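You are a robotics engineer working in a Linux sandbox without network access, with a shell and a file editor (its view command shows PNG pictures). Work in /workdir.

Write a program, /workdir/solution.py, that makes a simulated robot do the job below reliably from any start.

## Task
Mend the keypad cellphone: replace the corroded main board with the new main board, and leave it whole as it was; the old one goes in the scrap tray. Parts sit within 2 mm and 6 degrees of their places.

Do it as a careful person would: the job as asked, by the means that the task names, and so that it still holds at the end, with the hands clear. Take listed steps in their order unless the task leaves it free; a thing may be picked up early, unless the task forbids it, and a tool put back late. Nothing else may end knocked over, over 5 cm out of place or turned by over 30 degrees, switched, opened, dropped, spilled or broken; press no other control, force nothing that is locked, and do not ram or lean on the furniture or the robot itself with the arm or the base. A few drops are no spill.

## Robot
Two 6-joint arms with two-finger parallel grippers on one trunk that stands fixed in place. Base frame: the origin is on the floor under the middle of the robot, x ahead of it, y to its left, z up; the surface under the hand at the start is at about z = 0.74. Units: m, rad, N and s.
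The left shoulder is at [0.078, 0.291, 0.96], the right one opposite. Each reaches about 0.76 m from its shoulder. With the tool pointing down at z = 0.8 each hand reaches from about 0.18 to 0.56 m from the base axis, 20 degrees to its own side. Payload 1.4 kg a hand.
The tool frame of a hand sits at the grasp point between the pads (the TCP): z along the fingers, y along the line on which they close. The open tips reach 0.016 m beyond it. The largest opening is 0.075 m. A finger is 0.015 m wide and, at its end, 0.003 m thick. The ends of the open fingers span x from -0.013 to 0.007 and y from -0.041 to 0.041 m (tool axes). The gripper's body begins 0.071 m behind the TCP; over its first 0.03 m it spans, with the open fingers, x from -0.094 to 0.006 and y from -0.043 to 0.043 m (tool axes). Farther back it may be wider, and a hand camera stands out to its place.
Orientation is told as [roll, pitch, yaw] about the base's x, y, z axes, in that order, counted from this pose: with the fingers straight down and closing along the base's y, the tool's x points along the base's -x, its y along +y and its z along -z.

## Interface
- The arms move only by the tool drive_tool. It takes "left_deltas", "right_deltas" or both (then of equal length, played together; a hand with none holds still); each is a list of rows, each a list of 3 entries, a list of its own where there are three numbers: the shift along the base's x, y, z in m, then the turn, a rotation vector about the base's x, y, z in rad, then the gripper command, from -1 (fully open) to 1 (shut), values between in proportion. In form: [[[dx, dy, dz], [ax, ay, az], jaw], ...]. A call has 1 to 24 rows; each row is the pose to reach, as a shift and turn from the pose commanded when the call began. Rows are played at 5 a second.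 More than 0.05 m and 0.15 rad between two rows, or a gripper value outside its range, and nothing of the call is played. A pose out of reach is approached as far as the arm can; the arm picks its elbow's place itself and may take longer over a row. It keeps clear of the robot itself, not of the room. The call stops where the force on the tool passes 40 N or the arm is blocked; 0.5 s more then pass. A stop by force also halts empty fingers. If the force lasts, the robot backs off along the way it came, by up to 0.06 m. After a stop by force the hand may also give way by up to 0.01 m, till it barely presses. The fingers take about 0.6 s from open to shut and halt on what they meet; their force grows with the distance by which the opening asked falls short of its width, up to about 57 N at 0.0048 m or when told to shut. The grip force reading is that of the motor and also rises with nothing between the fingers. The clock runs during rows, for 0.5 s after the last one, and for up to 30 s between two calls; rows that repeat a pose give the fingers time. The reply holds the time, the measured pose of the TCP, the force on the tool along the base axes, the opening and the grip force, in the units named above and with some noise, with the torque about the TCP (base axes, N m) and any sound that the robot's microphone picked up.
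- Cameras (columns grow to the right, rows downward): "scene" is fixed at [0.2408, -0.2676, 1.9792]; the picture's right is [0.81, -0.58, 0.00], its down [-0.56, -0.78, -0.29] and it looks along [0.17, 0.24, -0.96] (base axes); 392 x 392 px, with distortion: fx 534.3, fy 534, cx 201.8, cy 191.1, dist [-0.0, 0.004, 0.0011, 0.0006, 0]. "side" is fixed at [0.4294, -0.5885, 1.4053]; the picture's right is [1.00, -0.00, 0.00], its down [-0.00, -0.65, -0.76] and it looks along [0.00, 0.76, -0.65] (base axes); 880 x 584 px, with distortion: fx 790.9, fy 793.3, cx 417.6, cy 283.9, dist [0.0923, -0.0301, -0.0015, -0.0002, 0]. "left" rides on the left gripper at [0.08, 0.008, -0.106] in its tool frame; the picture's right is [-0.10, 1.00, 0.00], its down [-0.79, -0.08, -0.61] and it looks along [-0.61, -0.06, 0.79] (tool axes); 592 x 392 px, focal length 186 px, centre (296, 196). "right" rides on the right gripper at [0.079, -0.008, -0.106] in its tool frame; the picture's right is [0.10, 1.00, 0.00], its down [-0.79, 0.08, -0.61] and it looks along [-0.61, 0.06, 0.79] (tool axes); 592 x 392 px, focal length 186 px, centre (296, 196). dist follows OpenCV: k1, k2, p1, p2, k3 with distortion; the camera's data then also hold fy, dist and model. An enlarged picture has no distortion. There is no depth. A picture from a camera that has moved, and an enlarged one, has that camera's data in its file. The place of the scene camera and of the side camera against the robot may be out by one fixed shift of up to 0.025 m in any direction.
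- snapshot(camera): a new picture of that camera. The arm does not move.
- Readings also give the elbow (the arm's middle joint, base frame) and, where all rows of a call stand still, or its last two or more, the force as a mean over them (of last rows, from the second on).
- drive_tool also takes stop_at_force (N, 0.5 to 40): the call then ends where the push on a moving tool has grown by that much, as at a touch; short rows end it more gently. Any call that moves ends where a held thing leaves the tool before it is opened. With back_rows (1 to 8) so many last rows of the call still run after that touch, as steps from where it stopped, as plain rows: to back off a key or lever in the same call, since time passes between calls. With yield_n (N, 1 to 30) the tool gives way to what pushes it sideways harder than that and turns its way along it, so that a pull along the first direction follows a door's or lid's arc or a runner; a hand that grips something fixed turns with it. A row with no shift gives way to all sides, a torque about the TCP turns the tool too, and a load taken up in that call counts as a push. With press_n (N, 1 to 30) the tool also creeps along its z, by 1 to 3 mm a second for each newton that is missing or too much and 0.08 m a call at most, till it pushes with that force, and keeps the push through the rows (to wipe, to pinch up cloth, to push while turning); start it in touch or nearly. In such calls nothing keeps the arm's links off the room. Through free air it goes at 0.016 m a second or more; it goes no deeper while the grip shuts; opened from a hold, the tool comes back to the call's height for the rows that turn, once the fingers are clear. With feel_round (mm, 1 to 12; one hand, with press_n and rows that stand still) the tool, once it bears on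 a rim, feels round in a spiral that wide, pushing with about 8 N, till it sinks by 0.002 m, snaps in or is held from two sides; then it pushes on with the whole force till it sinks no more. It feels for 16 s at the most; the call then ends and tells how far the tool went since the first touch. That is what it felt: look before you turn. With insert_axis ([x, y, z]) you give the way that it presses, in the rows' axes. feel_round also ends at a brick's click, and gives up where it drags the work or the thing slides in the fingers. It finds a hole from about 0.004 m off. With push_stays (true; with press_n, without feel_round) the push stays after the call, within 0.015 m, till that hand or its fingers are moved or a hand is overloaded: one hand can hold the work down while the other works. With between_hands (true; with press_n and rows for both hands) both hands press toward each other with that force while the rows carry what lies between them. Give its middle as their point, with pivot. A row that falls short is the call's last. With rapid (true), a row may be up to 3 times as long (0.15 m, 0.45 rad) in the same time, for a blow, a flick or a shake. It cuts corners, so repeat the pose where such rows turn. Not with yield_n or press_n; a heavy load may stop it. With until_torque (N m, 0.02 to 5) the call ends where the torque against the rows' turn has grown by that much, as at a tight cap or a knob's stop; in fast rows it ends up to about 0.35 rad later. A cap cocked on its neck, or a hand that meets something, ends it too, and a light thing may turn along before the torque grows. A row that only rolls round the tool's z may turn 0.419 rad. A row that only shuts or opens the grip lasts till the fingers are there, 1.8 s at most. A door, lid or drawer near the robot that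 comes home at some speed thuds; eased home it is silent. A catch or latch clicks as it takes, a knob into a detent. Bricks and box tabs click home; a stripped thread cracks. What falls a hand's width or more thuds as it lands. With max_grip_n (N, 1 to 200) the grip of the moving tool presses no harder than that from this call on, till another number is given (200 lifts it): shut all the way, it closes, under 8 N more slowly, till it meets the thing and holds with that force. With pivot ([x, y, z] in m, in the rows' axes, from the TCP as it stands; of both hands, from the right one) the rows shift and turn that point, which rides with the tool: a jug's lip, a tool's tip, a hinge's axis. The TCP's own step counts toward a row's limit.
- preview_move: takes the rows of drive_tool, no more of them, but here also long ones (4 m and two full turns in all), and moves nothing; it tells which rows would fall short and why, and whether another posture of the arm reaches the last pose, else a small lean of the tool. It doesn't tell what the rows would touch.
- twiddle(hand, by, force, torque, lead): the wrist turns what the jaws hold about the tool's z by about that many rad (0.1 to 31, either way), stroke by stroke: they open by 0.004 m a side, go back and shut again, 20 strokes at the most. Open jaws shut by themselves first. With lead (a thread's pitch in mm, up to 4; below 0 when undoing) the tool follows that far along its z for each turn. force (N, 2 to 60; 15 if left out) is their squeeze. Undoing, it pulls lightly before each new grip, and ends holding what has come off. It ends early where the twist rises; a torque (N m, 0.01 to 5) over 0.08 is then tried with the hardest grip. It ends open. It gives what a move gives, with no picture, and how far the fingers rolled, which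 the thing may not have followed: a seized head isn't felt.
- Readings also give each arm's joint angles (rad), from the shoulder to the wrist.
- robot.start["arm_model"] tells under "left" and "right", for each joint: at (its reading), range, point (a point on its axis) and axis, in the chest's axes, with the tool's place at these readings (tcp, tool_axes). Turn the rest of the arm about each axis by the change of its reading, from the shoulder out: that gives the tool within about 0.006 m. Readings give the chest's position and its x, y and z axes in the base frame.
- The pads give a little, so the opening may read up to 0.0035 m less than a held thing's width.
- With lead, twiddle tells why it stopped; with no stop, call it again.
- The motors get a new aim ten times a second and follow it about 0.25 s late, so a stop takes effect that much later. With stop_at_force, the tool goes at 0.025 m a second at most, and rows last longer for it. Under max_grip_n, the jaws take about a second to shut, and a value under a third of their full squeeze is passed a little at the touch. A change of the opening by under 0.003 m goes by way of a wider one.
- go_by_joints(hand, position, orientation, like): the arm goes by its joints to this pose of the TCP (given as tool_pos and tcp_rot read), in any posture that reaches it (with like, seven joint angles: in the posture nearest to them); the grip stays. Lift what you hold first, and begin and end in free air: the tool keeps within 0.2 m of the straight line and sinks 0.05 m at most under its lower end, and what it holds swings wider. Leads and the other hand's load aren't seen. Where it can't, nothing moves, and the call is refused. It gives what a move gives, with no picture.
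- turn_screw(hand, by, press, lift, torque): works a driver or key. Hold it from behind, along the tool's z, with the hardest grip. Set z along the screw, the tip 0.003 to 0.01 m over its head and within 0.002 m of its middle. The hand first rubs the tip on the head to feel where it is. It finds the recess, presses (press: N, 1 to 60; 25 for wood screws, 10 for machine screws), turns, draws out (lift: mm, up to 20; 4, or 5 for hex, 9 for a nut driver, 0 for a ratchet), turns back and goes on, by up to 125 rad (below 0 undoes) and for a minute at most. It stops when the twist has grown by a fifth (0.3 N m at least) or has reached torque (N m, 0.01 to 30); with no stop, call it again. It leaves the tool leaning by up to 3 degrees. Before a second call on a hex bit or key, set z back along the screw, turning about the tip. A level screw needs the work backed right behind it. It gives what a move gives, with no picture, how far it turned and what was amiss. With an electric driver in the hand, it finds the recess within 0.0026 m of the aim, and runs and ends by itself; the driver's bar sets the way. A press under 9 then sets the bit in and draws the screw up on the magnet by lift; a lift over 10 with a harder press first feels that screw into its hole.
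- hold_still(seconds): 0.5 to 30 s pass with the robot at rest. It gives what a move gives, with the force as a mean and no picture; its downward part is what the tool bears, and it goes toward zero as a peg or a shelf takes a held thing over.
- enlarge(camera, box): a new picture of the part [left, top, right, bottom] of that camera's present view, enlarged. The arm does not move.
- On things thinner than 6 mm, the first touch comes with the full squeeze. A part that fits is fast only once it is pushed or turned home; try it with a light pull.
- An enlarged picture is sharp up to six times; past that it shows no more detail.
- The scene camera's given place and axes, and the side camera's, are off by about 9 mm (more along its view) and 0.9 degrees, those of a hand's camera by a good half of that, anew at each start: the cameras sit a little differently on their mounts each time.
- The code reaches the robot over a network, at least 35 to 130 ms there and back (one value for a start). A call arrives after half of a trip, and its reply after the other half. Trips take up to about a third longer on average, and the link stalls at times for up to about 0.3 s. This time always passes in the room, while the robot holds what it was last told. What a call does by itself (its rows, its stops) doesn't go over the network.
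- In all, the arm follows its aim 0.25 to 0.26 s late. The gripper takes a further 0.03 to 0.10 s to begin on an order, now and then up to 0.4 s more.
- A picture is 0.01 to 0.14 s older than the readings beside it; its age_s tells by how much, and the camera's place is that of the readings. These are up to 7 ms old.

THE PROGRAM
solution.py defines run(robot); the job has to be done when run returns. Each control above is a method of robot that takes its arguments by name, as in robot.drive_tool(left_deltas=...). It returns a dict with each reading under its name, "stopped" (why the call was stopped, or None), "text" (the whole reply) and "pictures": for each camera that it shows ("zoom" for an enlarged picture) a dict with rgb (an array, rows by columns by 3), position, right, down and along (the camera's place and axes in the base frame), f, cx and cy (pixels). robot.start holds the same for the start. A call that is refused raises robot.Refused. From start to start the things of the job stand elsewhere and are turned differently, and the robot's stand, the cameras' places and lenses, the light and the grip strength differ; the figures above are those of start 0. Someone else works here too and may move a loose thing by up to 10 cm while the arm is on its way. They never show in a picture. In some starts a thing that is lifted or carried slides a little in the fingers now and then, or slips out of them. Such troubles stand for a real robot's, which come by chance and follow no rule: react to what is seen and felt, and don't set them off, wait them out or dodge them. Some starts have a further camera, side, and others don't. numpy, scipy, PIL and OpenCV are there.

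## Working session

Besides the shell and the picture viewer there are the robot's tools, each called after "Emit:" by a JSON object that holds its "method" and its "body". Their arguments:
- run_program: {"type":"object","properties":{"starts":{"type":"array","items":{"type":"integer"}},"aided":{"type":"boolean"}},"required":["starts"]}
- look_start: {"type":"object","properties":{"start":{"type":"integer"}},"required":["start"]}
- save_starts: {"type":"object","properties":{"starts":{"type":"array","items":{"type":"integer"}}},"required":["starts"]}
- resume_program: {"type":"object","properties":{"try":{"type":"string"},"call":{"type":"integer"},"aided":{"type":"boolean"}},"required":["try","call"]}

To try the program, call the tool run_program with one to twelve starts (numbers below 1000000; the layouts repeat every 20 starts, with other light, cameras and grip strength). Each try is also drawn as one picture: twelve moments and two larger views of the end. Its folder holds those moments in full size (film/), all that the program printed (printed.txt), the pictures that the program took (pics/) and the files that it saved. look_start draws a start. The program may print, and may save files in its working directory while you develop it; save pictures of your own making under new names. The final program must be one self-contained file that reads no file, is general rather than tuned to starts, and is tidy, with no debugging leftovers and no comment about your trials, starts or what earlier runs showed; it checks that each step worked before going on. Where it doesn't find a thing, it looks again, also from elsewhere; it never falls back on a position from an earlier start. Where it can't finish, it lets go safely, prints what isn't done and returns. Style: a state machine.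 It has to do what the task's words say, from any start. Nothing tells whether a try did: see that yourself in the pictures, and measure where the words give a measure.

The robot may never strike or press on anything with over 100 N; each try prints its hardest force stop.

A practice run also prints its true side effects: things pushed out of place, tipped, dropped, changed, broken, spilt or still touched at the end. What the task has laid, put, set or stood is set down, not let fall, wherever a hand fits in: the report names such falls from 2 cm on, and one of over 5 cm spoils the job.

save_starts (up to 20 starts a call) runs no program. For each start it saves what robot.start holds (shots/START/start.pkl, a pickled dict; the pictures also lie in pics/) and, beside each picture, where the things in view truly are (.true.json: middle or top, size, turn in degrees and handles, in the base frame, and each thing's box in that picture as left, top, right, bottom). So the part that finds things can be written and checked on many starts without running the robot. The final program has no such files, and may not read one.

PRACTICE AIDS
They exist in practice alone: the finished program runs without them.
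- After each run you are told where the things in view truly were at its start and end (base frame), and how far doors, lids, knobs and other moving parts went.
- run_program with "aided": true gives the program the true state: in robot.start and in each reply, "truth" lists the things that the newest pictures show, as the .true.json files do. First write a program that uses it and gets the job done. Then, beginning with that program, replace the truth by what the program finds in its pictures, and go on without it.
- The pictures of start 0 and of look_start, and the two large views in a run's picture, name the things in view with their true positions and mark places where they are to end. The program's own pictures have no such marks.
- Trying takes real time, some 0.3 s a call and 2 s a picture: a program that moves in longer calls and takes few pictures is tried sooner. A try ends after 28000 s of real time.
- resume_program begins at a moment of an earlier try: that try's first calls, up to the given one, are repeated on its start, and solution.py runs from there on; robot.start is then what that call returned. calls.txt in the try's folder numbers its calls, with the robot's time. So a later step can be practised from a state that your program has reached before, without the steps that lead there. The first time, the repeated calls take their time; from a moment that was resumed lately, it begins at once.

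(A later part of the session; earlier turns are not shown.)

```bash
cd /workdir/dev; cat p1_base.py p2a_model.py p2b_parts.py p3_vision.py
```

```text
"""Replace the corroded main board of a keypad phone.

All lengths are in mm and all poses are 4 x 4 matrices. A part's own frame has x across the phone, y toward
its camera end and z up from the part's underside. Parts are located by fitting edge models to pictures of the
hand cameras, and the hands are steered by what those cameras see.
"""
from collections import namedtuple

import cv2
import numpy as np
from scipy.spatial.transform import Rotation

X, Y, Z = np.eye(3)
DOWN = np.diag([-1.0, 1.0, -1.0, 1.0])
TABLE_HEIGHT = 745.0
SAFE_HEIGHT = 58.0
LEAFLET_FOOT = 135.0
CAMERA_BODY = np.array([80.0, 0.0, -106.0])


# ---------------------------------------------------------------- poses

def shift(x=0.0, y=0.0, z=0.0):
    pose = np.eye(4)
    pose[:3, 3] = x, y, z
    return pose


def spin(vector):
    pose = np.eye(4)
    pose[:3, :3] = cv2.Rodrigues(np.asarray(vector, float))[0]
    return pose


def turn(axis, degrees):
    return spin(axis * np.radians(degrees))


def inv(pose):
    out = np.eye(4)
    out[:3, :3] = pose[:3, :3].T
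    out[:3, 3] = -pose[:3, :3].T @ pose[:3, 3]
    return out


def moved(pose, points):
    return np.asarray(points, float) @ pose[:3, :3].T + pose[:3, 3]


def rotvec(pose):
    return Rotation.from_matrix(pose[:3, :3]).as_rotvec()


def twist(pose):
    """The pose as a shift in mm and a rotation vector in degrees."""
    return np.r_[pose[:3, 3], np.degrees(rotvec(pose))]


def untwist(six):
    return shift(*six[:3]) @ spin(np.radians(six[3:]))


def heading(pose):
    return np.degrees(np.arctan2(pose[1, 0], pose[0, 0]))


def tilt(pose):
    return np.degrees(np.arccos(np.clip(pose[2, 2], -1, 1)))


def levelled(pose):
    return shift(*pose[:3, 3]) @ turn(Z, heading(pose))


def norm(vector):
    return float(np.linalg.norm(vector))


# ---------------------------------------------------------------- edge models

LIGHT = np.array([1, 1, 1]) / 3
DARK = -LIGHT
ORANGE = np.array([0.7, 0, -0.7])
BLUE = -ORANGE
GREEN = np.array([-0.3, 1.3, -0.7])
RED = np.array([0.6, -1.25, 0.65])


def rectangle(width, length, x=0.0, y=0.0, corner=0.0):
    """Counter-clockwise outline, with rounded corners if asked."""
    points = []
    for quarter, (sx, sy) in enumerate([(1, 1), (-1, 1), (-1, -1), (1, -1)]):
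        for angle in np.radians(90 * quarter + np.linspace(0, 90, 4 if corner else 1)):
            points.append([x + sx * (width / 2 - corner) + corner * np.cos(angle),
                           y + sy * (length / 2 - corner) + corner * np.sin(angle)])
    return np.array(points)


def oval(width, length, x=0.0, y=0.0, sides=12):
    angles = np.linspace(0, 2 * np.pi, sides, endpoint=False)
    return np.c_[x + width / 2 * np.cos(angles), y + length / 2 * np.sin(angles)]


class Model:
    """Points on the visible edges of a thing, and boxes that hide what lies behind them.

    Each point has its edge's direction, the direction out of the face, and the colour by which the face
    stands out from its surroundings.
    """
    PRINT, TOP, FOOT = 0, 1, -1

    def __init__(self, name, size, step):
        self.name, self.size, self.step = name, np.array(size, float), step
        self.rows, self.boxes = np.zeros((0, 14)), []

    points = property(lambda self: self.rows[:, 0:3])
    tangents = property(lambda self: self.rows[:, 3:6])
    outward = property(lambda self: self.rows[:, 6:9])
    colours = property(lambda self: self.rows[:, 9:12])
    kinds = property(lambda self: self.rows[:, 12])
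    bevels = property(lambda self: self.rows[:, 13])

    def corners(self, pose, margin=0.0):
        half = self.size[:2] / 2 + margin
        return moved(pose, [[*half * (x, y), z] for x in (1, -1) for y in (1, -1) for z in (0, self.size[2])])

    def edge(self, a, b, out, colour, kind=PRINT, bevel=0.0, step=None):
        a, b = np.array(a, float), np.array(b, float)
        count = max(1, round(norm(b - a) / (step or self.step)))
        points = a + np.outer((np.arange(count) + 0.5) / count, b - a) - bevel * (out + kind * Z)
        rest = np.tile(np.r_[(b - a) / norm(b - a), out, colour, kind, bevel], (count, 1))
        self.rows = np.vstack([self.rows, np.c_[points, rest]])

    def path(self, corners, z, colour, kind=PRINT, bevel=0.0, step=None):
        """Level edges through the corners, with the face on their left."""
        corners = np.c_[corners, np.full(len(corners), z)]
        for a, b in zip(corners, corners[1:]):
            self.edge(a, b, np.cross(b - a, Z) / norm(b - a), colour, kind, bevel, step)

    def patch(self, outline, z, colour, kind=PRINT, bevel=0.0, step=None):
        self.path(np.vstack([outline, outline[:1]]), z, colour, kind, bevel, step)

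    def hide(self, outline, low, high):
        self.boxes.append((np.r_[outline.min(axis=0), low], np.r_[outline.max(axis=0), high]))

    def solid(self, outline, low, high, colour, bevel=0.0, foot=None):
        """An upright prism: its top rim shows where the wall is turned away, its foot where the wall is seen."""
        self.patch(outline, high, colour, self.TOP, bevel)
        if foot is not None:
            self.patch(outline, low, foot, self.FOOT, bevel)
        self.hide(outline, low, high)


    def carrying(self, loads):
        """This model together with others that sit on it, each given with its shift."""
        whole = Model(self.name, self.size, self.step)
        whole.rows, whole.boxes = self.rows, list(self.boxes)
        for load, offset in loads:
            whole.rows = np.vstack([whole.rows, load.rows + np.r_[offset, np.zeros(11)]])
            whole.boxes += [(low + offset, high + offset) for low, high in load.boxes]
        return whole


PINS = ((17.5, 53.0), (-17.5, 53.0), (0.0, -55.0))


def bench_model():
    """The holder with the front shell in it, the rests beside it and the board that they stand on."""
    model = Model("phone holder", (100, 170, 24), 4.0)
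    model.solid(rectangle(100.2, 170.4, corner=7.5), 0, 8.6, DARK, foot=DARK)
    bracket = np.array([[-27.9, 50.6], [-27.9, 64], [27.9, 64], [27.9, 50.6],
                        [31.6, 50.6], [31.6, 73.8], [-31.6, 73.8], [-31.6, 50.6]])
    for end in (1, -1):
        model.patch(end * bracket, 20.7, LIGHT, step=3)
        model.hide(rectangle(63.2, 9.8, y=end * 68.9), 0, 20.7)
        for x in (-110, 135):
            model.solid(rectangle(27, 7.5, x, end * 35), 0, 8, DARK, foot=DARK)
    model.hide(rectangle(54, 126), 0, 24)
    model.path(np.array([[330, -100], [330, 115], [-330, 115], [-330, -100]]), 0, ORANGE, step=12)
    return model


def cover_model():
    model = Model("back cover", (54, 126, 15), 3.0)
    model.solid(rectangle(54, 126, corner=6.7), 0, 15, ORANGE, 0.5, ORANGE)
    for groove in -0.5 - 5.5 * np.arange(9):
        model.path(np.array([[17, groove + 0.9], [-17, groove + 0.9]]), 15, -ORANGE, step=8)
        model.path(np.array([[-17, groove - 0.9], [17, groove - 0.9]]), 15, -ORANGE, step=8)
    model.patch(rectangle(18.2, 15.2, y=30.1), 15, -ORANGE, step=2)
    return model


def frame_model():
    model = Model("inner frame", (47, 119, 11), 3.0)
    model.solid(rectangle(47, 119), 0, 2.7, LIGHT, 0.3)
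    for side in (1, -1):
        model.hide(rectangle(9.5, 24, side * 18.75, 18), 0, 8.7)
    for x, y in PINS:
        model.patch(oval(5.1, 5.1, x, y, 8), 2.7, DARK)
    return model


def battery_model():
    model = Model("battery", (34, 50, 7), 3.0)
    model.solid(rectangle(34, 50, corner=1.5), 0, 7.1, LIGHT, 0.5)
    model.patch(rectangle(31, 9.4, y=18.9), 7.1, DARK, step=2)
    model.patch(rectangle(31, 4.7, y=-21.5), 7.1, RED, step=2)
    return model


def speaker_model():
    model = Model("loudspeaker", (22, 16, 8), 1.5)
    model.solid(rectangle(21.85, 15.9, corner=2), 0, 8, DARK, 0.85, DARK)
    model.patch(oval(16.85, 12.1, sides=44), 8.1, LIGHT)
    return model


def board_model(name, colour, clean):
    model = Model(name, (45, 117, 8), 3.0)
    model.solid(rectangle(45, 117), 0, 1.3, colour, 0.1, colour)
    for x, y in PINS:
        model.patch(oval(5.1, 5.1, x, y, 8), 1.3, -colour)
    if clean:
        for side in (1, -1):
            model.patch(rectangle(15.2, 21.7, side * 8.9, -18.8), 1.3, LIGHT)
        model.patch(rectangle(18, 9, y=-40), 1.3, -colour)
    model.patch(rectangle(26.2, 20.2, y=18), 8, LIGHT, step=2 if clean else 4)
    model.hide(rectangle(26, 20, y=18), 0, 8)
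    return model


def tray_model():
    model = Model("scrap tray", (100, 165, 25), 4.0)
    model.patch(rectangle(100, 165, corner=8), 25, RED, Model.TOP, 1.0)
    model.patch(rectangle(100, 165, corner=8), 0, RED, Model.FOOT, 1.0)
    for side in (1, -1):
        model.hide(rectangle(3, 165, x=side * 48.5), 0, 25)
        model.hide(rectangle(100, 3, y=side * 81), 0, 25)
    return model


def finger_model(opening):
    """The outline of the fingertips as the hand's camera sees it, in the tool's frame."""
    model = Model("fingers", (20, 20, 20), 1.0)
    for side in (1, -1):
        def at(x, y, z):
            return x, side * (opening / 2 + y), z
        model.edge(at(4.7, 0, 16), at(-4.7, 0, 14.9), -side * Y, DARK)
        model.edge(at(-4.7, 0, 14.9), at(-16, 0, 1.6), -side * Y, DARK, step=1.5)
        model.edge(at(4.7, 0.3, 16), at(4.7, 2.4, 16), Z, DARK, step=0.3)
        model.edge(at(5, 3.1, 15), at(5.3, 7.7, -10), side * Y, DARK, step=1.5)
        model.edge(at(5.3, 9, -14), at(5.3, 15.8, -30), side * Y, DARK, step=1.5)
    return model


BENCH, TRAY, COVER, FRAME = bench_model(), tray_model(), cover_model(), frame_model()
BATTERY, SPEAKER = battery_model(), speaker_model()
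OLD, NEW = board_model("corroded main board", GREEN, False), board_model("new main board", BLUE, True)

# ---------------------------------------------------------------- vision

class Picture:
    """A white-balanced picture and its projection; points are given in the camera's frame."""

    def __init__(self, shot, gains=None):
        rgb = np.asarray(shot["rgb"], np.float32)
        self.gains = self.balance(rgb) if gains is None else gains
        self.rgb = rgb * self.gains
        self.height, self.width = rgb.shape[:2]
        self.f = float(shot["f"])
        self.centre = np.array([shot["cx"], shot["cy"]], float) - 0.5
        self.pose = shift(*np.asarray(shot["position"]) * 1000)
        axes = np.column_stack([shot["right"], shot["down"], shot["along"]])
        self.pose[:3, :3] = Rotation.from_matrix(axes).as_matrix()

    @staticmethod
    def balance(rgb):
        pixels = rgb[::3, ::3].reshape(-1, 3)
        top = pixels.max(axis=1)
        grey = pixels[(top - pixels.min(axis=1) < 0.27 * top) & (top > 70) & (top < 250)]
        if len(grey) < 100:
            return np.ones(3, np.float32)
        return (1 / np.median(grey / grey.mean(axis=1, keepdims=True), axis=0)).astype(np.float32)

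    def project(self, points):
        return self.centre + self.f * points[..., :2] / np.maximum(points[..., 2:], 1.0)

    def rays(self, pixels):
        flat = (np.asarray(pixels, float) - self.centre) / self.f
        return np.concatenate([flat, np.ones(flat.shape[:-1] + (1,))], axis=-1)

    def holds(self, pixels, margin=3):
        return np.all((pixels > margin) & (pixels < np.array([self.width, self.height]) - 1 - margin), axis=-1)

    def sample(self, pixels, image=None):
        grid = pixels.reshape(pixels.shape[0], -1, 2).astype(np.float32)
        image = self.rgb if image is None else image
        values = cv2.remap(image, grid, None, cv2.INTER_LINEAR, borderMode=cv2.BORDER_REPLICATE)
        return values.reshape(pixels.shape[:-1] + image.shape[2:])


def behind(points, pose, boxes, margin):
    """Which points the boxes of a thing at this pose hide from the camera."""
    eye = inv(pose)[:3, 3]
    rays = moved(inv(pose), points) - eye
    rays[np.abs(rays) < 1e-9] = 1e-9
    hidden = np.zeros(len(points), bool)
    for low, high in boxes:
        pad = np.maximum(margin, (low - high) / 2 + 0.05)
        a, b = (low - pad - eye) / rays, (high + pad - eye) / rays
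        enter, leave = np.minimum(a, b).max(axis=1), np.maximum(a, b).min(axis=1)
        hidden |= (enter < leave) & (enter > 0) & (enter < 1 - 2.0 / np.linalg.norm(rays, axis=1))
    return hidden


def within(points, hull):
    """Which points the camera sees inside the convex hull of other points."""
    flat = points[:, :2] / points[:, 2:]
    ring = cv2.convexHull((hull[:, :2] / hull[:, 2:]).astype(np.float32))[:, 0]
    sides = np.roll(ring, -1, axis=0) - ring
    offsets = flat[:, None] - ring
    cross = sides[:, 0] * offsets[..., 1] - sides[:, 1] * offsets[..., 0]
    return (cross >= 0).all(axis=1) | (cross <= 0).all(axis=1)


class Screen:
    """What stands in the camera's way: convex hulls, and other things as (pose, model)."""

    def __init__(self, hulls=(), things=()):
        self.hulls, self.things = list(hulls), list(things)

    def hides(self, points):
        hidden = np.zeros(len(points), bool)
        for hull in self.hulls:
            hidden |= within(points, hull)
        for pose, model in self.things:
            hidden |= behind(points, pose, model.boxes, np.array([1.0, 1.0, -2.0]))
        return hidden


def outline_of(model, pose, screen):
    """Edge points that show at this pose: their numbers, places, tangents and normals across the line of sight."""
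    rotation = pose[:3, :3].T
    points, tangents = moved(pose, model.points), model.tangents @ rotation
    across = np.cross(tangents, points)
    across /= np.linalg.norm(across, axis=1, keepdims=True) + 1e-9
    away = np.sum(model.outward @ rotation * points, axis=1) / np.linalg.norm(points, axis=1)
    side = model.outward + model.kinds[:, None] * Z
    across *= np.sign(np.sum(across * (side @ rotation), axis=1))[:, None]
    points = points + across * model.bevels[:, None]
    shown = (points[:, 2] > 25) & (model.kinds * away > -0.02)
    shown &= ~behind(points, pose, model.boxes, -0.5) & ~screen.hides(points)
    return np.flatnonzero(shown), points[shown], tangents[shown], across[shown]


def directions(picture, points, tangents, across):
    """Pixels of edge points, with the edges' unit tangents and outward normals in the picture."""
    pixels = picture.project(points)
    along = picture.project(points + 0.1 * tangents) - pixels
    along /= np.linalg.norm(along, axis=1, keepdims=True) + 1e-9
    normal = along[:, ::-1] * [1, -1]
    normal *= np.sign(np.sum(normal * (picture.project(points + 0.1 * across) - pixels), axis=1))[:, None]
    return pixels, along, normal


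def find_edges(picture, pixels, along, normal, colours, reach):
    """Offsets along the normals of the three strongest steps of the right colour (NaN where there is none)."""
    offsets = np.arange(-np.ceil(reach) - 3, np.ceil(reach) + 3.1, 0.5)
    grid = (pixels[:, None, None] + offsets[:, None, None] * normal[:, None, None]
            + np.arange(-2, 3)[:, None] * along[:, None, None])
    profile = picture.sample(grid).mean(axis=2)
    value = cv2.GaussianBlur(np.einsum("nkc,nc->nk", profile, colours), (7, 1), 1.2)
    step = value[:, :-4] - value[:, 4:]
    strength = step / (cv2.blur(profile.mean(axis=2), (9, 1))[:, 2:-2] + 25)
    peak = (step[:, 1:-1] > step[:, :-2]) & (step[:, 1:-1] >= step[:, 2:])
    strength = np.where(peak, strength[:, 1:-1], 0)
    best = np.argsort(-strength, axis=1)[:, :3]
    row = np.arange(len(pixels))[:, None]
    before, at, after = step[row, best], step[row, best + 1], step[row, best + 2]
    found = offsets[best + 3] + 0.25 * (before - after) / np.minimum(before - 2 * at + after, -1e-6)
    strength = strength[row, best]
    return np.where((strength > 0.05) & (strength > 0.4 * strength[:, :1]), found, np.nan)


class Fit:
    """A thing's pose in the camera's frame, with the number of edge points in view and of those that agree."""

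    def __init__(self, pose, seen=0, count=0):
        self.pose, self.seen, self.count = pose, seen, count
        self.support = count / max(seen, 1)
        self.merit = self.support * count ** 0.5
        self.good = self.support > 0.6 and count > 45
        self.plausible = self.support > 0.4 and count > 25


def measure(pictures, model, pose, screen, reach):
    """Lines of sight to the edges found near the model, each looked for in the sharpest picture that holds it."""
    index, points, tangents, across = outline_of(model, pose, screen)
    normals, scale = np.full((len(index), 3, 3), np.nan), np.zeros(len(index))
    for picture in sorted(pictures, key=lambda p: -p.f):
        pixels, along, normal = directions(picture, points, tangents, across)
        use = picture.holds(pixels, 5) & (scale == 0)
        if not use.any():
            continue
        scale[use] = picture.f / points[use, 2]
        pixels, along, normal = pixels[use], along[use], normal[use]
        offsets = find_edges(picture, pixels, along, normal, model.colours[index[use]],
                             max(1.5, reach * np.median(scale[use])))
        found = pixels[:, None] + offsets[..., None] * normal[:, None]
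        planes = np.cross(picture.rays(found), picture.rays(found + along[:, None]))
        planes /= np.linalg.norm(planes, axis=2, keepdims=True)
        normals[use] = planes * np.sign(np.einsum("nkc,nc->nk", planes, across[use]))[..., None]
    seen = scale > 0
    return index[seen], normals[seen], 0.1 + 0.3 / scale[seen]


def misses(model, pose, index, normals):
    """For each edge point, the nearest of its lines of sight and the distance from it in mm."""
    gaps = np.einsum("nkc,nc->nk", normals, moved(pose, model.points[index])) + model.bevels[index, None]
    gaps = np.nan_to_num(gaps, nan=1e3)
    row, nearest = np.arange(len(index)), np.abs(gaps).argmin(axis=1)
    return np.nan_to_num(normals[row, nearest]), gaps[row, nearest]


def refine(pictures, model, pose, screen, doubt, reaches=(3.0, 1.5, 0.8), prior=None):
    """Pull the model onto the edges, held toward the prior pose by its doubt (mm and degrees in its own axes)."""
    prior = pose if prior is None else prior
    stiffness = np.diag(1 / np.square(np.asarray(doubt, float)))
    for reach in reaches:
        index, normals, noise = measure(pictures, model, pose, screen, reach)
        if len(index) < 12:
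            return Fit(pose)
        for width in np.geomspace(1.3 * reach, 0.4 * reach, 6):
            normal, gap = misses(model, pose, index, normals)
            weight = np.clip(1 - (gap / np.maximum(width, 2.5 * noise)) ** 2, 0, 1) ** 2 / (3 * noise) ** 2
            local = normal @ pose[:3, :3]
            slope = np.c_[local, np.radians(np.cross(model.points[index], local))]
            pull = slope.T @ (weight * gap) + stiffness @ twist(inv(prior) @ pose)
            pose = pose @ untwist(-np.linalg.solve(slope.T * weight @ slope + stiffness, pull))
    agree = np.abs(misses(model, pose, index, normals)[1]) < 1.5 * noise
    return Fit(pose, len(agree), int(agree.sum()))


def search(picture, model, pose, screen, radius, angle, keep=4, grain=1.5):
    """Best places for the model among shifts and turns in its own plane, as (score, pose)."""
    level = np.median(model.points[:, 2])
    eye = inv(pose)[:3, 3]
    index = outline_of(model, pose, Screen())[0] if angle < 45 else np.flatnonzero(model.kinds >= 0)
    index = index[np.hypot(*model.points[index, :2].T) < norm(model.size)]
    index = index[::1 + len(index) // 260]
    if len(index) < 12 or eye[2] < model.size[2] + 3:
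        return []
    span, pad = int(radius / grain), int(0.75 * norm(model.size) / grain)
    ticks = np.arange(-span - pad, span + pad + 1) * grain
    fine = np.repeat(ticks, 2) + np.tile([-0.25, 0.25], len(ticks)) * grain
    ground = moved(pose, np.dstack([*np.meshgrid(fine, fine), np.full((len(fine),) * 2, level)]))
    blur = max(0.3, 0.2 * grain * picture.f / norm(eye))
    plan = picture.sample(picture.project(ground), cv2.GaussianBlur(picture.rgb, (0, 0), blur))
    plan = cv2.GaussianBlur(cv2.resize(plan, (len(ticks),) * 2, interpolation=cv2.INTER_AREA), (0, 0), 0.7)
    ground = ground[::2, ::2].reshape(-1, 3)
    free = picture.holds(picture.project(ground)) & (ground[:, 2] > 25)
    free[free] = ~screen.hides(ground[free])
    free = free.reshape(plan.shape[:2]).astype(np.float32)
    slopes = [slope / (plan.mean(axis=2, keepdims=True) + 25) for slope in np.gradient(plan, axis=(1, 0))]
    maps, scored = {}, []
    pitch = np.degrees(1.3 * grain / np.percentile(np.hypot(*model.points[index, :2].T), 80))
    for degrees in np.arange(-(angle // pitch), angle // pitch + 1) * pitch:
        points = moved(turn(Z, degrees), model.points[index])
        points = eye + (points - eye) * ((level - eye[2]) / (points[:, 2] - eye[2]))[:, None]
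        cells = np.rint(points[:, :2] / grain).astype(int) + pad
        outward = moved(turn(Z, degrees), model.outward[index])
        sectors = np.rint(np.arctan2(outward[:, 1], outward[:, 0]) * 8 / np.pi).astype(int) % 16
        total, count = np.zeros((2, 2 * span + 1, 2 * span + 1), np.float32)
        for (x, y), sector, colour in zip(cells, sectors, model.colours[index]):
            if 0 <= x <= 2 * pad and 0 <= y <= 2 * pad:
                key = (sector, *colour)
                if key not in maps:
                    drop = -(slopes[0] * np.cos(sector * np.pi / 8) + slopes[1] * np.sin(sector * np.pi / 8))
                    maps[key] = np.clip(drop @ colour / 0.08, -0.3, 1).astype(np.float32) * free
                window = np.s_[y:y + 2 * span + 1, x:x + 2 * span + 1]
                total += maps[key][window]
                count += free[window]
        score = total / (count + 0.25 * len(index))
        peaks = np.argwhere(score == cv2.dilate(score, np.ones((3, 3))))
        for y, x in peaks[np.argsort(-score[tuple(peaks.T)])[:keep]]:
            scored.append((float(score[y, x]), (np.array([x, y]) - span) * grain, degrees))
    best = []
    for score, offset, degrees in sorted(scored, key=lambda item: -item[0]):
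        if all(norm(offset - other) > 2.5 * grain or abs(degrees - turned) > 3.5 * pitch for _, other, turned in best):
            best.append((score, offset, degrees))
        if len(best) == keep:
            break
    return [(score, pose @ shift(*offset) @ turn(Z, degrees)) for score, offset, degrees in best]


def locate(pictures, model, guesses, screen, doubt, radius, angle, grain=1.5, keep=4, likely=None):
    """Search round each guessed pose and refine the best places; the likely pose wins where they are no better."""
    found = [hit for guess in guesses for hit in search(pictures[0], model, guess, screen, radius, angle, keep, grain)]
    starts = [guesses[0] if likely is None else likely] + [hit[1] for hit in sorted(found, key=lambda h: -h[0])[:keep]]
    fits = [refine(pictures, model, start, screen, doubt, (2 * grain, 1.5 * grain, 1.5, 0.8)) for start in starts]
    return max(fits, key=lambda fit: fit.merit + 0.3 * (fit is fits[0]))
```

```bash
cd /workdir/dev; cat dbg.py sm.py lg.sh mkres.py rp.py ed.py build.sh; ./build.sh dbg.py; ls ../runs; nproc; free -g
```

```text
# ---- dev logging
import time as _t
np.set_printoptions(precision=1,suppress=True,linewidth=220)
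_T={'t':0,'n':0}
def _wrap(cls,name,after):
    f=getattr(cls,name)
    def g(*a,**k):
        r=f(*a,**k); after(r,*a,**k); return r
    g.__name__=name; setattr(cls,name,g)
_locate=locate
_last={}
_rec=[]
def locate(pictures,model,guesses,screen,*a):
    f=_locate(pictures,model,guesses,screen,*a); _last[FRAME if model.name==FRAME.name else model]=f
    _rec.append(dict(n=_T['n'],pics=[(p.seq,p.gains) for p in pictures],model=_nm(model),guesses=guesses,hulls=screen.hulls,things=[(p,_nm(m)) for p,m in screen.things],args=a,pose=f.pose,support=f.support,count=f.count))
    return f
_T['p']=0
def _seq(r,*a,**k): r.seq=_T['p']; _T['p']+=1
_wrap(Camera,'snapshot',_seq); _wrap(Camera,'enlarge',_seq)
def _nm(m): return ('frame' if len(m.boxes)>3 else 'bare') if m.name==FRAME.name and m is not FRAME else {BENCH:'bench',COVER:'cover',FRAME:'frame',OLD:'old',NEW:'new',TRAY:'tray',BATTERY:'bat',SPEAKER:'spk'}[m]
def _look(r,w,hand,thing,radius=6):
    b,f=_last.pop('reg',Fit(0)),_last[thing]
    ref=w.seat(thing) if thing in HANDLING and norm(w[thing][:2,3])<(70 if thing in RIDERS else 40) else np.eye(4)
    print(f"  #{_T['n']} look {_nm(thing)} b{b.support:.2f}/{b.count} p{f.support:.2f}/{f.count}",twist(inv(ref)@w[thing]),'tool',moved(inv(w[thing])@hand.pose,Hand.TIP.mean(0)),f'lag {hand.lag[2]:.0f} Fz',hand.reply[hand.name+'_contact_force'][2],'' if r.good else 'NOT SEEN')
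_wrap(World,'look',_look)
def _reg(r,w,hand,p,rad):
    c=[x for x in _rec if x['n']==_T['n'] and x['model']=='bench']; x=max(c,key=lambda x:x['support']*x['count']**.5); _last['reg']=Fit(0,x['count']/max(x['support'],.01),x['count'])
_wrap(World,'register',_reg)
_wrap(World,'muster',lambda r,w,h: print(f"  #{_T['n']} muster {[_nm(m) for m in r]}",[f"{_last[m].support:.2f}/{_last[m].count}" for m in RIDERS if m in _last],''))
_wrap(Repair,'check_below',lambda r,s: print(f"  #{_T['n']} below",[f"{_last[m].support:.2f}/{_last[m].count}" for m in {FRAME: (NEW,), COVER: (FRAME, *RIDERS)}.get(s.part, ())]))
_wrap(World,'scan',lambda r,w,c,t,m: print(f"  #{_T['n']} scan {c.name} {_nm(t)} {r} {_last[t].support:.2f}/{_last[t].count}",twist(w[t])))
def _play(r,h,ch,**k):
    _T['t']=h.reply['time_s']
    x=[x for x in h.reply['text'].split('\n') if not x.startswith(('left_','right_','time_s','chest')) and 'allow a turn' not in x and x.strip()]
    if x: print(f"  #{_T['n']} >",h.name,str(x)[:260],'F',h.reply[h.name+'_contact_force'])
_wrap(Hand,'play',_play)
_wrap(Hand,'wiggle',lambda r,h,q: print('  wiggle',q))
_wrap(Hand,'calibrate',lambda r,h: print('  calibrate',h.name,r,h.mount[:3,3],f"{_last['f'].support:.2f}/{_last['f'].count}"))
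_ff=find_fingers
def find_fingers(*a):
    _last['f']=_ff(*a); return _last['f']
_wrap(Repair,'acquaint',lambda r,s,h: print('  bench',twist(h.bench),'offset',h.offset,'lean',twist(h.lean)[3:],f'{_last["reg"].support:.2f}/{_last["reg"].count}'))
_wrap(Repair,'plan',lambda r,s,p,**k: r and print('  plan',s.hand.name,f'yaw {heading(s.grasp@DOWN):.0f} pitch {tilt(s.grasp@DOWN):.0f} room',[round(s.hand.room(q@s.grasp),2) for q in p],s.slack))
for _n in 'begin seek drag approach reach grip carry set_down fit press release inspect_tray recover finish give_up'.split():
    def _mk(n,f):
        def g(s):
            _states[_T['n'],n]=_dump(s)
            print(f"#{_T['n']} t={_T['t']:.0f} {n.upper()}",_nm(s.part) if s.part else '',s.purpose or ''); return f(s)
        g.__name__=n; return g
    setattr(Repair,_n,_mk(_n,getattr(Repair,_n)))
_states={}
_ALL=dict(bench=BENCH,cover=COVER,frame=FRAME,old=OLD,new=NEW,tray=TRAY,bat=BATTERY,spk=SPEAKER)
import pickle,io
class _P(pickle.Pickler):
    def persistent_id(s,o):
        if isinstance(o,Model): return _nm(o)
        if isinstance(o,_Count): return 'robot'
        if isinstance(o,Picture): return 'pic'
        if isinstance(o,dict) and 'text' in o: return 'reply'
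        if isinstance(o,Camera): return 'cam:'+o.name
def _dump(s):
    b=io.BytesIO(); cams=s.hands+s.world.overseers
    _P(b).dump((dict(vars(s),world=None),vars(s.world),{c.name:{k:v for k,v in vars(c).items() if k not in('arm','wide')} for c in cams},{c.name:(c.wide.gains,c.wide.f,c.wide.centre,c.wide.width,c.wide.height) for c in cams})); return b.getvalue()
def _load(robot,blob):
    cams={n:(Hand if n in('left','right') else Camera).__new__(Hand if n in('left','right') else Camera) for n in('left','right','scene','side')}
    class U(pickle.Unpickler):
        def persistent_load(s,p): return _ALL[p] if p in _ALL else cams[p[4:]] if p[:4]=='cam:' else dict(robot=robot,reply=robot.start).get(p)
    a,w,c,pics=U(io.BytesIO(blob)).load()
    s=Repair.__new__(Repair); vars(s).update(a); s.world=World(); vars(s.world).update(w)
    for n in c:
        vars(cams[n]).update(c[n]); p=cams[n].wide=Picture.__new__(Picture); p.gains,p.f,p.centre,p.width,p.height=pics[n]
        if n in('left','right'): cams[n].arm=Arm(_START,n)
    return s
_RESUME=None
class _Count:
    def __init__(s,r): s._r=r; s.start=r.start; s.Refused=r.Refused
    def __getattr__(s,n):
        def f(**k):
            r=getattr(s._r,n)(**k); _T['n']+=1; return r
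        return f
_print=print; _log=[]
def print(*a): _log.append(' '.join(str(x) for x in a))
def run(robot):
    try:
        if _RESUME:
            s=_load(_Count(robot),_RESUME[1]); s.begin=getattr(s,_RESUME[0]); s.run()
        else: Repair(_Count(robot)).run()
    finally:
        pickle.dump(_rec,open('rec.pkl','wb')); pickle.dump(_states,open('states.pkl','wb'))
        if not _RESUME: pickle.dump({k:robot.start[k] for k in('arm_model','chest position','chest axes')},open('start.pkl','wb'))
        open('log.txt','w').write('\n'.join(_log)+'\n')
        _print('\n'.join(l for l in _log if not l.startswith(('#','  ')))[-420:])
# one-line-per-state summary of runs
import sys,glob,re
for a in sys.argv[1:]:
  for d in sorted(glob.glob(f'/workdir/runs/{a}*')):
    try: L=open(d+'/log.txt').read().splitlines()
    except FileNotFoundError: print(d,'no log'); continue
    out=[];cur=None
    for l in L:
        if l.startswith('#'):
            w=l.split(); out.append([w[2][:3]+(':'+w[3][:3] if len(w)>3 and w[2] in('APPROACH',) else '')+(w[0] if w[2] in ('APPROACH','FIT') else ''),0,''])
        elif ' look ' in l: out[-1][1]+=1; out[-1][2]+='?'*('NOT SEEN' in l)
        elif ' scan ' in l: out[-1][2]+='s' if 'True' in l else 'S'
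        elif 'wiggle' in l: out[-1][2]+='w'
        elif 'plan' in l: w=l.split(); out[-1][2]+=f'({w[1][0]}{w[3]}/{w[5]})'
        elif ' > ' in l:
            m=re.search(r"heard: ([a-z ,]*)",l); out[-1][2]+=f"<{m.group(1)}>" if m else ''
            if 'stopped' in l or not m: out[-1][2]+='<'+l.split('[',1)[1][:90]+'>'
        elif 'calibrate' in l: out[-1][2]+='c'+l.split()[-1]+('' if 'True' in l else '!')
        elif not l.startswith(' '): out[-1][2]+=' {'+l[:90]+'}'
    print(d.split('/')[-1],' '.join(f'{a}{"." +str(b) if b>1 else ""}{c}' for a,b,c in out)); print()
#!/bin/bash
# lg.sh RUNPREFIX [from-pattern] [n]  : compact log
f=$(ls -d /workdir/runs/$1* | head -1)/log.txt
awk -v p="${2:-BEGIN}" '$0~p{f=1} f' $f | sed 's/  */ /g; s/look //; s/\[ /[/g' | cut -c1-170 | head -${3:-400}
# mkres.py RUNDIR call state -> res.py (append after dbg.py)
import sys,pickle,glob
d=glob.glob('/workdir/runs/'+sys.argv[1])[0]; S=pickle.load(open(d+'/states.pkl','rb'))
open('res.py','w').write(f"\n_RESUME=({sys.argv[3]!r},{S[int(sys.argv[2]),sys.argv[3]]!r})\n_START=pickle.loads({open(d+'/start.pkl','rb').read()!r})\n")
# replay helpers: R=Run(n); R.show([(call,'old'),...])
from vt import *
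import pickle
FULL=FRAME.carrying([(BATTERY,np.array([0,-23.2,2.7])),(SPEAKER,np.array([0,45,2.7]))])
MOD=dict(bench=BENCH,cover=COVER,frame=FULL,bare=FRAME,old=OLD,new=NEW,tray=TRAY,bat=BATTERY,spk=SPEAKER)
class Run:
    def __init__(s,n):
        s.d=rd(n); s.rec=pickle.load(open(s.d+'/rec.pkl','rb'))
        s.files=[f[:-4] for f in sorted(glob.glob(s.d+'/pics/*.png'),key=lambda f:int(os.path.basename(f).split('_')[0])) if '/000_' not in f]
    def get(s,n,m): return [r for r in s.rec if r['n']==n and r['model']==m][-1]
    def pics(s,r): return [Picture(shot(s.files[q]),g) for q,g in r['pics']]
    def screen(s,r,M=MOD): return Screen(r['hulls'],[(p,M[m]) for p,m in r['things']])
    def again(s,r,M=MOD): return locate(s.pics(r),M[r['model']],r['guesses'],s.screen(r,M),*r['args'])
    def im(s,n,ms,k=1.35,wide=False,redo=False):
        im=None
        for m in ms.split():
            r=s.get(n,m); p=sorted(s.pics(r),key=lambda p:p.f*(1 if wide else -1))[0]
            pose=r['pose']
            if redo: f=s.again(r); pose=f.pose; print(n,m,round(f.support,2),f.count)
            a=draw(p,[(MOD[m],pose)],s.screen(r),k)
            if im is None: im=a; base=draw(p,[],None,k)
            else: d=(a!=base).any(2); im[d]=a[d]
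        cv2.putText(im,f'#{n}',(4,16),0,.5,(0,255,255),1); return im
if __name__=='__main__':
    R=Run(int(sys.argv[1]) if sys.argv[1].isdigit() else sys.argv[1])
    save([R.im(int(a.split(':')[0]),a.split(':')[1].replace(',',' '),float(os.environ.get('K',1.35)),'w' in a.split(':')[2:],'r' in a.split(':')[2:]) for a in sys.argv[2:]],int(os.environ.get('C',2)))
def sub(f,*pairs):
    s=open('/workdir/dev/'+f).read()
    for a,b in pairs:
        assert s.count(a)==1,(f,a,s.count(a)); s=s.replace(a,b)
    open('/workdir/dev/'+f,'w').write(s)
#!/bin/bash
cd /workdir/dev; cat p1_base.py p2a_model.py p2b_parts.py p3_vision.py p4_arm.py p5_world.py p6_task.py "$@" > ../solution.py; python3 -m pyflakes ../solution.py 2>/dev/null; python3 -c "import sys; sys.path.insert(0,'/workdir'); import solution"
002_start12
003_start12
004_start0
005_start0
006_start0
007_start0
008_start0
009_start0
010_start0
011_start12
011_start2
012_start12
013_start12
014_start12
015_start0
016_start0
017_start0
017_start11
017_start2
017_start4
018_start21
018_start22
018_start24
2
               total        used        free      shared  buff/cache   available
Mem:               3           0           3           0           0           3
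Swap:              0           0           0
```

Emit:
{"method": "run_program", "body": {"starts": [21,22,23,25,26,27]}}

```text
start 21: the program ran to its end; ended at 358 s after 345 calls; force stops 0; side effects: none; picture: runs/019_start21/film.png
truly, at the start (base frame, m): new main board middle [0.528, -0.016, 0.76], turned -45.0 degrees; front shell middle [0.432, 0.08, 0.771], turned -45.0 degrees; orange back cover middle [0.432, 0.08, 0.78], turned -45.0 degrees; scrap top [0.612, -0.1, 0.752], turned -45.0 degrees; phone holder middle [0.432, 0.08, 0.758], turned -45.0 degrees; repair board middle [0.418, 0.066, 0.748], turned -45.0 degrees; scrap tray middle [0.612, -0.1, 0.76], turned -45.0 degrees; repair leaflet middle [0.607, 0.247, 0.873], turned -49.0 degrees
truly, at the end (base frame, m): new main board middle [0.432, 0.08, 0.776], turned -45.0 degrees; keypad phone battery middle [0.416, 0.064, 0.779], turned -45.0 degrees; loudspeaker middle [0.464, 0.111, 0.78], turned -45.0 degrees; front shell middle [0.432, 0.08, 0.771], turned -45.0 degrees; inner frame middle [0.432, 0.08, 0.778], turned -45.0 degrees; orange back cover middle [0.432, 0.08, 0.78], turned -45.0 degrees; corroded main board middle [0.6, -0.1, 0.756], turned -45.0 degrees; scrap top [0.612, -0.1, 0.752], turned -45.0 degrees; phone holder middle [0.432, 0.08, 0.758], turned -45.0 degrees; repair board middle [0.418, 0.066, 0.748], turned -45.0 degrees; repair leaflet middle [0.607, 0.247, 0.873], turned -49.0 degrees
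carry: the inner frame slipped out of the fingers
carry: the back cover slipped out of the fingers
The phone has its new main board and is closed; the corroded board is in the scrap tray.

start 22: the program ran to its end; ended at 1256 s after 944 calls; force stops 0; side effects: kp holder was pushed out of place; picture: runs/019_start22/film.png
truly, at the start (base frame, m): new main board middle [0.598, 0.055, 0.76], turned -45.0 degrees; front shell middle [0.503, 0.151, 0.771], turned -45.0 degrees; orange back cover middle [0.503, 0.151, 0.78], turned -45.0 degrees; scrap top [0.683, -0.03, 0.752], turned -45.0 degrees; phone holder middle [0.503, 0.151, 0.758], turned -45.0 degrees; repair board middle [0.489, 0.136, 0.748], turned -45.0 degrees; repair leaflet middle [0.674, 0.319, 0.873], turned -48.0 degrees
truly, at the end (base frame, m): new main board middle [0.627, 0.075, 0.758], turned 151.0 degrees; keypad phone battery middle [0.413, 0.21, 0.762], turned -45.0 degrees; loudspeaker middle [0.461, 0.258, 0.762], turned -45.0 degrees; front shell middle [0.56, 0.125, 0.771], turned -74.0 degrees; inner frame middle [0.429, 0.226, 0.76], turned -45.0 degrees; orange back cover middle [0.376, 0.288, 0.756], turned -45.0 degrees; corroded main board middle [0.676, -0.033, 0.756], turned -44.0 degrees; scrap top [0.688, -0.035, 0.752], turned -45.0 degrees; repair board middle [0.492, 0.134, 0.748], turned -45.0 degrees
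ew main board
approach: no hand reaches the new main board
approach: no hand reaches the new main board
approach: no hand reaches the new main board
approach: no hand reaches the new main board
approach: no hand reaches the new main board
approach: no hand reaches the new main board
Not done: new main board not in place, inner frame not in place, battery not in place, loudspeaker not in place, back cover not in place

start 23: the program ran to its end; ended at 331 s after 295 calls; force stops 0; side effects: none; picture: runs/019_start23/film.png
truly, at the start (base frame, m): new main board middle [0.528, -0.015, 0.76], turned -45.0 degrees; front shell middle [0.432, 0.08, 0.771], turned -45.0 degrees; orange back cover middle [0.432, 0.08, 0.78], turned -45.0 degrees; scrap top [0.612, -0.1, 0.752], turned -45.0 degrees; phone holder middle [0.432, 0.08, 0.758], turned -45.0 degrees; repair board middle [0.418, 0.066, 0.748], turned -45.0 degrees; repair leaflet middle [0.598, 0.246, 0.873], turned -45.0 degrees; scrap tray middle [0.612, -0.1, 0.76], turned -45.0 degrees
truly, at the end (base frame, m): new main board middle [0.432, 0.08, 0.776], turned -45.0 degrees; keypad phone battery middle [0.416, 0.064, 0.779], turned -45.0 degrees; loudspeaker middle [0.464, 0.112, 0.78], turned -45.0 degrees; front shell middle [0.432, 0.08, 0.771], turned -45.0 degrees; inner frame middle [0.432, 0.08, 0.778], turned -45.0 degrees; orange back cover middle [0.432, 0.08, 0.78], turned -45.0 degrees; corroded main board middle [0.599, -0.096, 0.756], turned -45.0 degrees; scrap top [0.613, -0.1, 0.752], turned -45.0 degrees; phone holder middle [0.432, 0.08, 0.758], turned -45.0 degrees; repair board middle [0.418, 0.066, 0.748], turned -45.0 degrees; repair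 leaflet middle [0.598, 0.246, 0.873], turned -45.0 degrees
The phone has its new main board and is closed; the corroded board is in the scrap tray.

start 25: the program ran to its end; ended at 1779 s after 1566 calls; force stops 0; side effects: none; picture: runs/019_start25/film.png
truly, at the start (base frame, m): new main board middle [0.457, 0.055, 0.76], turned -45.0 degrees; front shell middle [0.361, 0.151, 0.771], turned -45.0 degrees; orange back cover middle [0.361, 0.151, 0.78], turned -45.0 degrees; scrap top [0.542, -0.03, 0.752], turned -45.0 degrees; phone holder middle [0.361, 0.151, 0.758], turned -45.0 degrees; repair board middle [0.347, 0.136, 0.748], turned -45.0 degrees; scrap tray middle [0.542, -0.03, 0.76], turned -45.0 degrees; repair leaflet middle [0.512, 0.332, 0.873], turned -45.0 degrees
truly, at the end (base frame, m): new main board middle [0.317, 0.251, 0.761], turned -119.0 degrees; keypad phone battery middle [0.178, 0.199, 0.754], turned -40.0 degrees; loudspeaker middle [0.221, 0.251, 0.754], turned -39.0 degrees; front shell middle [0.362, 0.15, 0.771], turned -45.0 degrees; inner frame middle [0.193, 0.216, 0.752], turned -40.0 degrees; orange back cover middle [0.203, 0.308, 0.756], turned -42.0 degrees; corroded main board middle [0.533, -0.032, 0.756], turned -45.0 degrees; scrap top [0.542, -0.03, 0.752], turned -45.0 degrees; phone holder middle [0.362, 0.15, 0.758], turned -45.0 degrees; repair leaflet middle [0.512, 0.332, 0.873], turned -45.0 degrees; repair board middle [0.347, 0.136, 0.748], turned -45.0 degrees
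fit: the inner frame doesn't go into its seat
fit: the inner frame doesn't go into its seat
reach: the back cover is lost from sight
Not done: inner frame not in place, battery not in place, loudspeaker not in place, back cover not in place

start 26: the program ran to its end; ended at 1235 s after 1177 calls; force stops 0; side effects: none; picture: runs/019_start26/film.png
truly, at the start (base frame, m): new main board middle [0.598, -0.016, 0.76], turned -45.0 degrees; front shell middle [0.503, 0.08, 0.771], turned -45.0 degrees; orange back cover middle [0.503, 0.08, 0.78], turned -45.0 degrees; scrap top [0.683, -0.1, 0.752], turned -45.0 degrees; phone holder middle [0.503, 0.08, 0.758], turned -45.0 degrees; repair board middle [0.489, 0.066, 0.748], turned -45.0 degrees; repair leaflet middle [0.657, 0.255, 0.873], turned -47.0 degrees
truly, at the end (base frame, m): new main board middle [0.503, 0.08, 0.776], turned -45.0 degrees; keypad phone battery middle [0.487, 0.064, 0.779], turned -45.0 degrees; loudspeaker middle [0.535, 0.112, 0.78], turned -45.0 degrees; front shell middle [0.503, 0.08, 0.771], turned -45.0 degrees; inner frame middle [0.503, 0.08, 0.778], turned -45.0 degrees; orange back cover middle [0.372, 0.219, 0.756], turned -45.0 degrees; corroded main board middle [0.675, -0.099, 0.756], turned -45.0 degrees; scrap top [0.683, -0.1, 0.752], turned -45.0 degrees; repair board middle [0.489, 0.066, 0.748], turned -45.0 degrees; phone holder middle [0.503, 0.08, 0.758], turned -45.0 degrees; repair leaflet middle [0.657, 0.255, 0.873], turned -47.0 degrees; scrap tray middle [0.683, -0.1, 0.76], turned -45.0 degrees
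reach: the new main board is lost from sight
reach: the fingers don't get round the new main board
reach: the fingers don't get round the new main board
reach: the fingers don't get round the new main board
reach: the fingers don't get round the new main board
reach: the fingers don't get round the new main board
Not done: back cover not in place

start 27: the program ran to its end; ended at 315 s after 287 calls; force stops 0; side effects: none; picture: runs/019_start27/film.png
truly, at the start (base frame, m): new main board middle [0.528, -0.016, 0.76], turned -45.0 degrees; front shell middle [0.432, 0.08, 0.771], turned -45.0 degrees; orange back cover middle [0.432, 0.08, 0.78], turned -45.0 degrees; scrap top [0.612, -0.1, 0.752], turned -45.0 degrees; phone holder middle [0.432, 0.08, 0.758], turned -45.0 degrees; repair board middle [0.418, 0.066, 0.748], turned -45.0 degrees; repair leaflet middle [0.608, 0.246, 0.873], turned -45.0 degrees; scrap tray middle [0.612, -0.1, 0.76], turned -45.0 degrees
truly, at the end (base frame, m): new main board middle [0.433, 0.08, 0.776], turned -45.0 degrees; keypad phone battery middle [0.416, 0.064, 0.779], turned -46.0 degrees; loudspeaker middle [0.464, 0.112, 0.78], turned -45.0 degrees; front shell middle [0.432, 0.08, 0.771], turned -45.0 degrees; inner frame middle [0.432, 0.08, 0.778], turned -45.0 degrees; orange back cover middle [0.432, 0.08, 0.78], turned -45.0 degrees; corroded main board middle [0.605, -0.096, 0.756], turned -45.0 degrees; scrap top [0.612, -0.1, 0.752], turned -45.0 degrees; phone holder middle [0.432, 0.08, 0.758], turned -45.0 degrees; repair board middle [0.418, 0.066, 0.748], turned -45.0 degrees; repair leaflet middle [0.608, 0.246, 0.873], turned -45.0 degrees
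The phone has its new main board and is closed; the corroded board is in the scrap tray.
```

```bash
cd /workdir/dev; python3 sm.py 019_start21 019_start23 019_start27 019_start22
```

```text
019_start21 BEGss APP:cov#10(l90/0)c0.79/90 REA.2 GRI CAR.2<pop> SET REL APP:fra#45(l90/0) REA.2 GRI CAR.2<pop> SET REL APP:old#77(r90/30)c0.89/101 REA.2 GRI CAR.2s SET REL INSss APP:new#127(r90/21) REA.2 GRI CAR.4 FIT#157.12w PRE REL APP:new#185(l90/0) APP:fra#188(l90/0) REA.2 GRI CAR<'stopped in row 7 (left hand): the held thing left the tool; the commanded pose is now the> {carry: the inner frame slipped out of the fingers} REC SEE APP:fra#211(l90/0) REA.2 GRI CAR.3 FIT#237.11 PRE<snap> REL APP:fra#263(l90/0) APP:cov#266(l90/0)?s APP:cov#273(l90/0) REA.2 GRI CAR<'stopped in row 10 (left hand): the held thing left the tool; the commanded pose is now th> {carry: the back cover slipped out of the fingers} REC SEE APP:cov#290(l90/0) REA.2 GRI CAR.3 FIT#312.9 PRE<snap> REL APP:cov#334(l90/0) FINssss {The phone has its new main board and is closed; the corroded board is in the scrap tray.}

019_start23 BEGss APP:cov#10(l90/0)c0.88/100 REA.2 GRI CAR.2<pop> SET REL APP:fra#42(l90/0) REA.2 GRI CAR.2<pop> SET REL APP:old#77(r90/27)c0.93/106 REA.3 GRI CAR.3s SET REL INSss APP:new#136(r90/21) REA.2 GRI CAR.3 FIT#164.8 PRE REL APP:new#184(l90/0) APP:fra#187(l90/0) REA.3 GRI CAR.3 FIT#220.6 PRE<snap> REL APP:fra#235(l90/0) APP:cov#238(l90/0) REA.2 GRI CAR.3 FIT#266.7 PRE<snap> REL APP:cov#284(l90/0) FINssss {The phone has its new main board and is closed; the corroded board is in the scrap tray.}

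019_start27 BEGss APP:cov#10(l90/0)c0.86/91 REA.2 GRI CAR.2<pop> SET REL APP:fra#44(l90/0) REA.2 GRI CAR.2<pop> SET REL APP:old#74(r90/30)c0.81/90 REA.2 GRI CAR.3s SET REL INSss APP:new#125(r90/21) REA.2 GRI CAR.4 FIT#157.7 PRE REL APP:new#175(l90/0) APP:fra#180(l90/0) REA.2 GRI CAR.3 FIT#209.8<snap>w PRE REL APP:fra#229(l90/0) APP:cov#232(l90/0) REA.2 GRI CAR.3 FIT#258.7 PRE<snap> REL APP:cov#276(l90/0) FINssss {The phone has its new main board and is closed; the corroded board is in the scrap tray.}

019_start22 BEGss APP:cov#10(l90/0)c0.88/100 REA.2 GRI CAR.3<pop> SET REL APP:fra#50(l90/0) REA.2 GRI CAR.2<pop> SET REL APP:old#84(r90/48)c0.82/94 REA.2? GRI CAR.4????s SET REL INS<'right hand out of reach, approached as far as the arm can: row 1 (row 1: the arm is stret>ss APP:new#138(l0/27) REA.6 GRI CAR.3 FIT#185.26 {fit: the new main board doesn't go into its seat} REC SEE APP:new#260(l0/30) REA? {reach: the new main board is lost from sight} REC APP:new#274(l0/27) APP:new#277(l0/30) REA.3 GRI CAR.4 FIT#308.26 {fit: the new main board doesn't go into its seat} REC SEE APP:new#383(l0/30) REA.2 GRI CAR.3 FIT#413.26 {fit: the new main board doesn't go into its seat} REC SEE APP:new#489(l0/30) REA.2 GRI CAR.3 FIT#519.26 {fit: the new main board doesn't go into its seat} REC SEE APP:new#596(l0/30) REA.2 GRI CAR.4 FIT#627.26 {fit: the new main board doesn't go into its seat} REC SEE APP:new#702(l0/30) REA.2 GRI CAR.4 FIT#729.26 {fit: the new main board doesn't go into its seat} REC SEE APP:new#804(l0/30) REA.5 GRI CAR.3 FIT#852.26 {fit: the new main board doesn't go into its seat} REC<'stopped in row 6 (left hand): the held thing left the tool; the commanded pose is now the> SEE?Ss APP:new#919(r90/51)s REA.2? {reach: the new main board is lost from sight} REC APP:new#935 {approach: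 no hand reaches the new main board} REC APP:new#936 {approach: no hand reaches the new main board} REC APP:new#937 {approach: no hand reaches the new main board} REC APP:new#938 {approach: no hand reaches the new main board} REC APP:new#939 {approach: no hand reaches the new main board} REC APP:new#940 {approach: no hand reaches the new main board} REC APP:new#941 {approach: no hand reaches the new main board} REC APP:new#942 {approach: no hand reaches the new main board} REC GIV {Not done: new main board not in place, inner frame not in place, battery not in place, lou}
```

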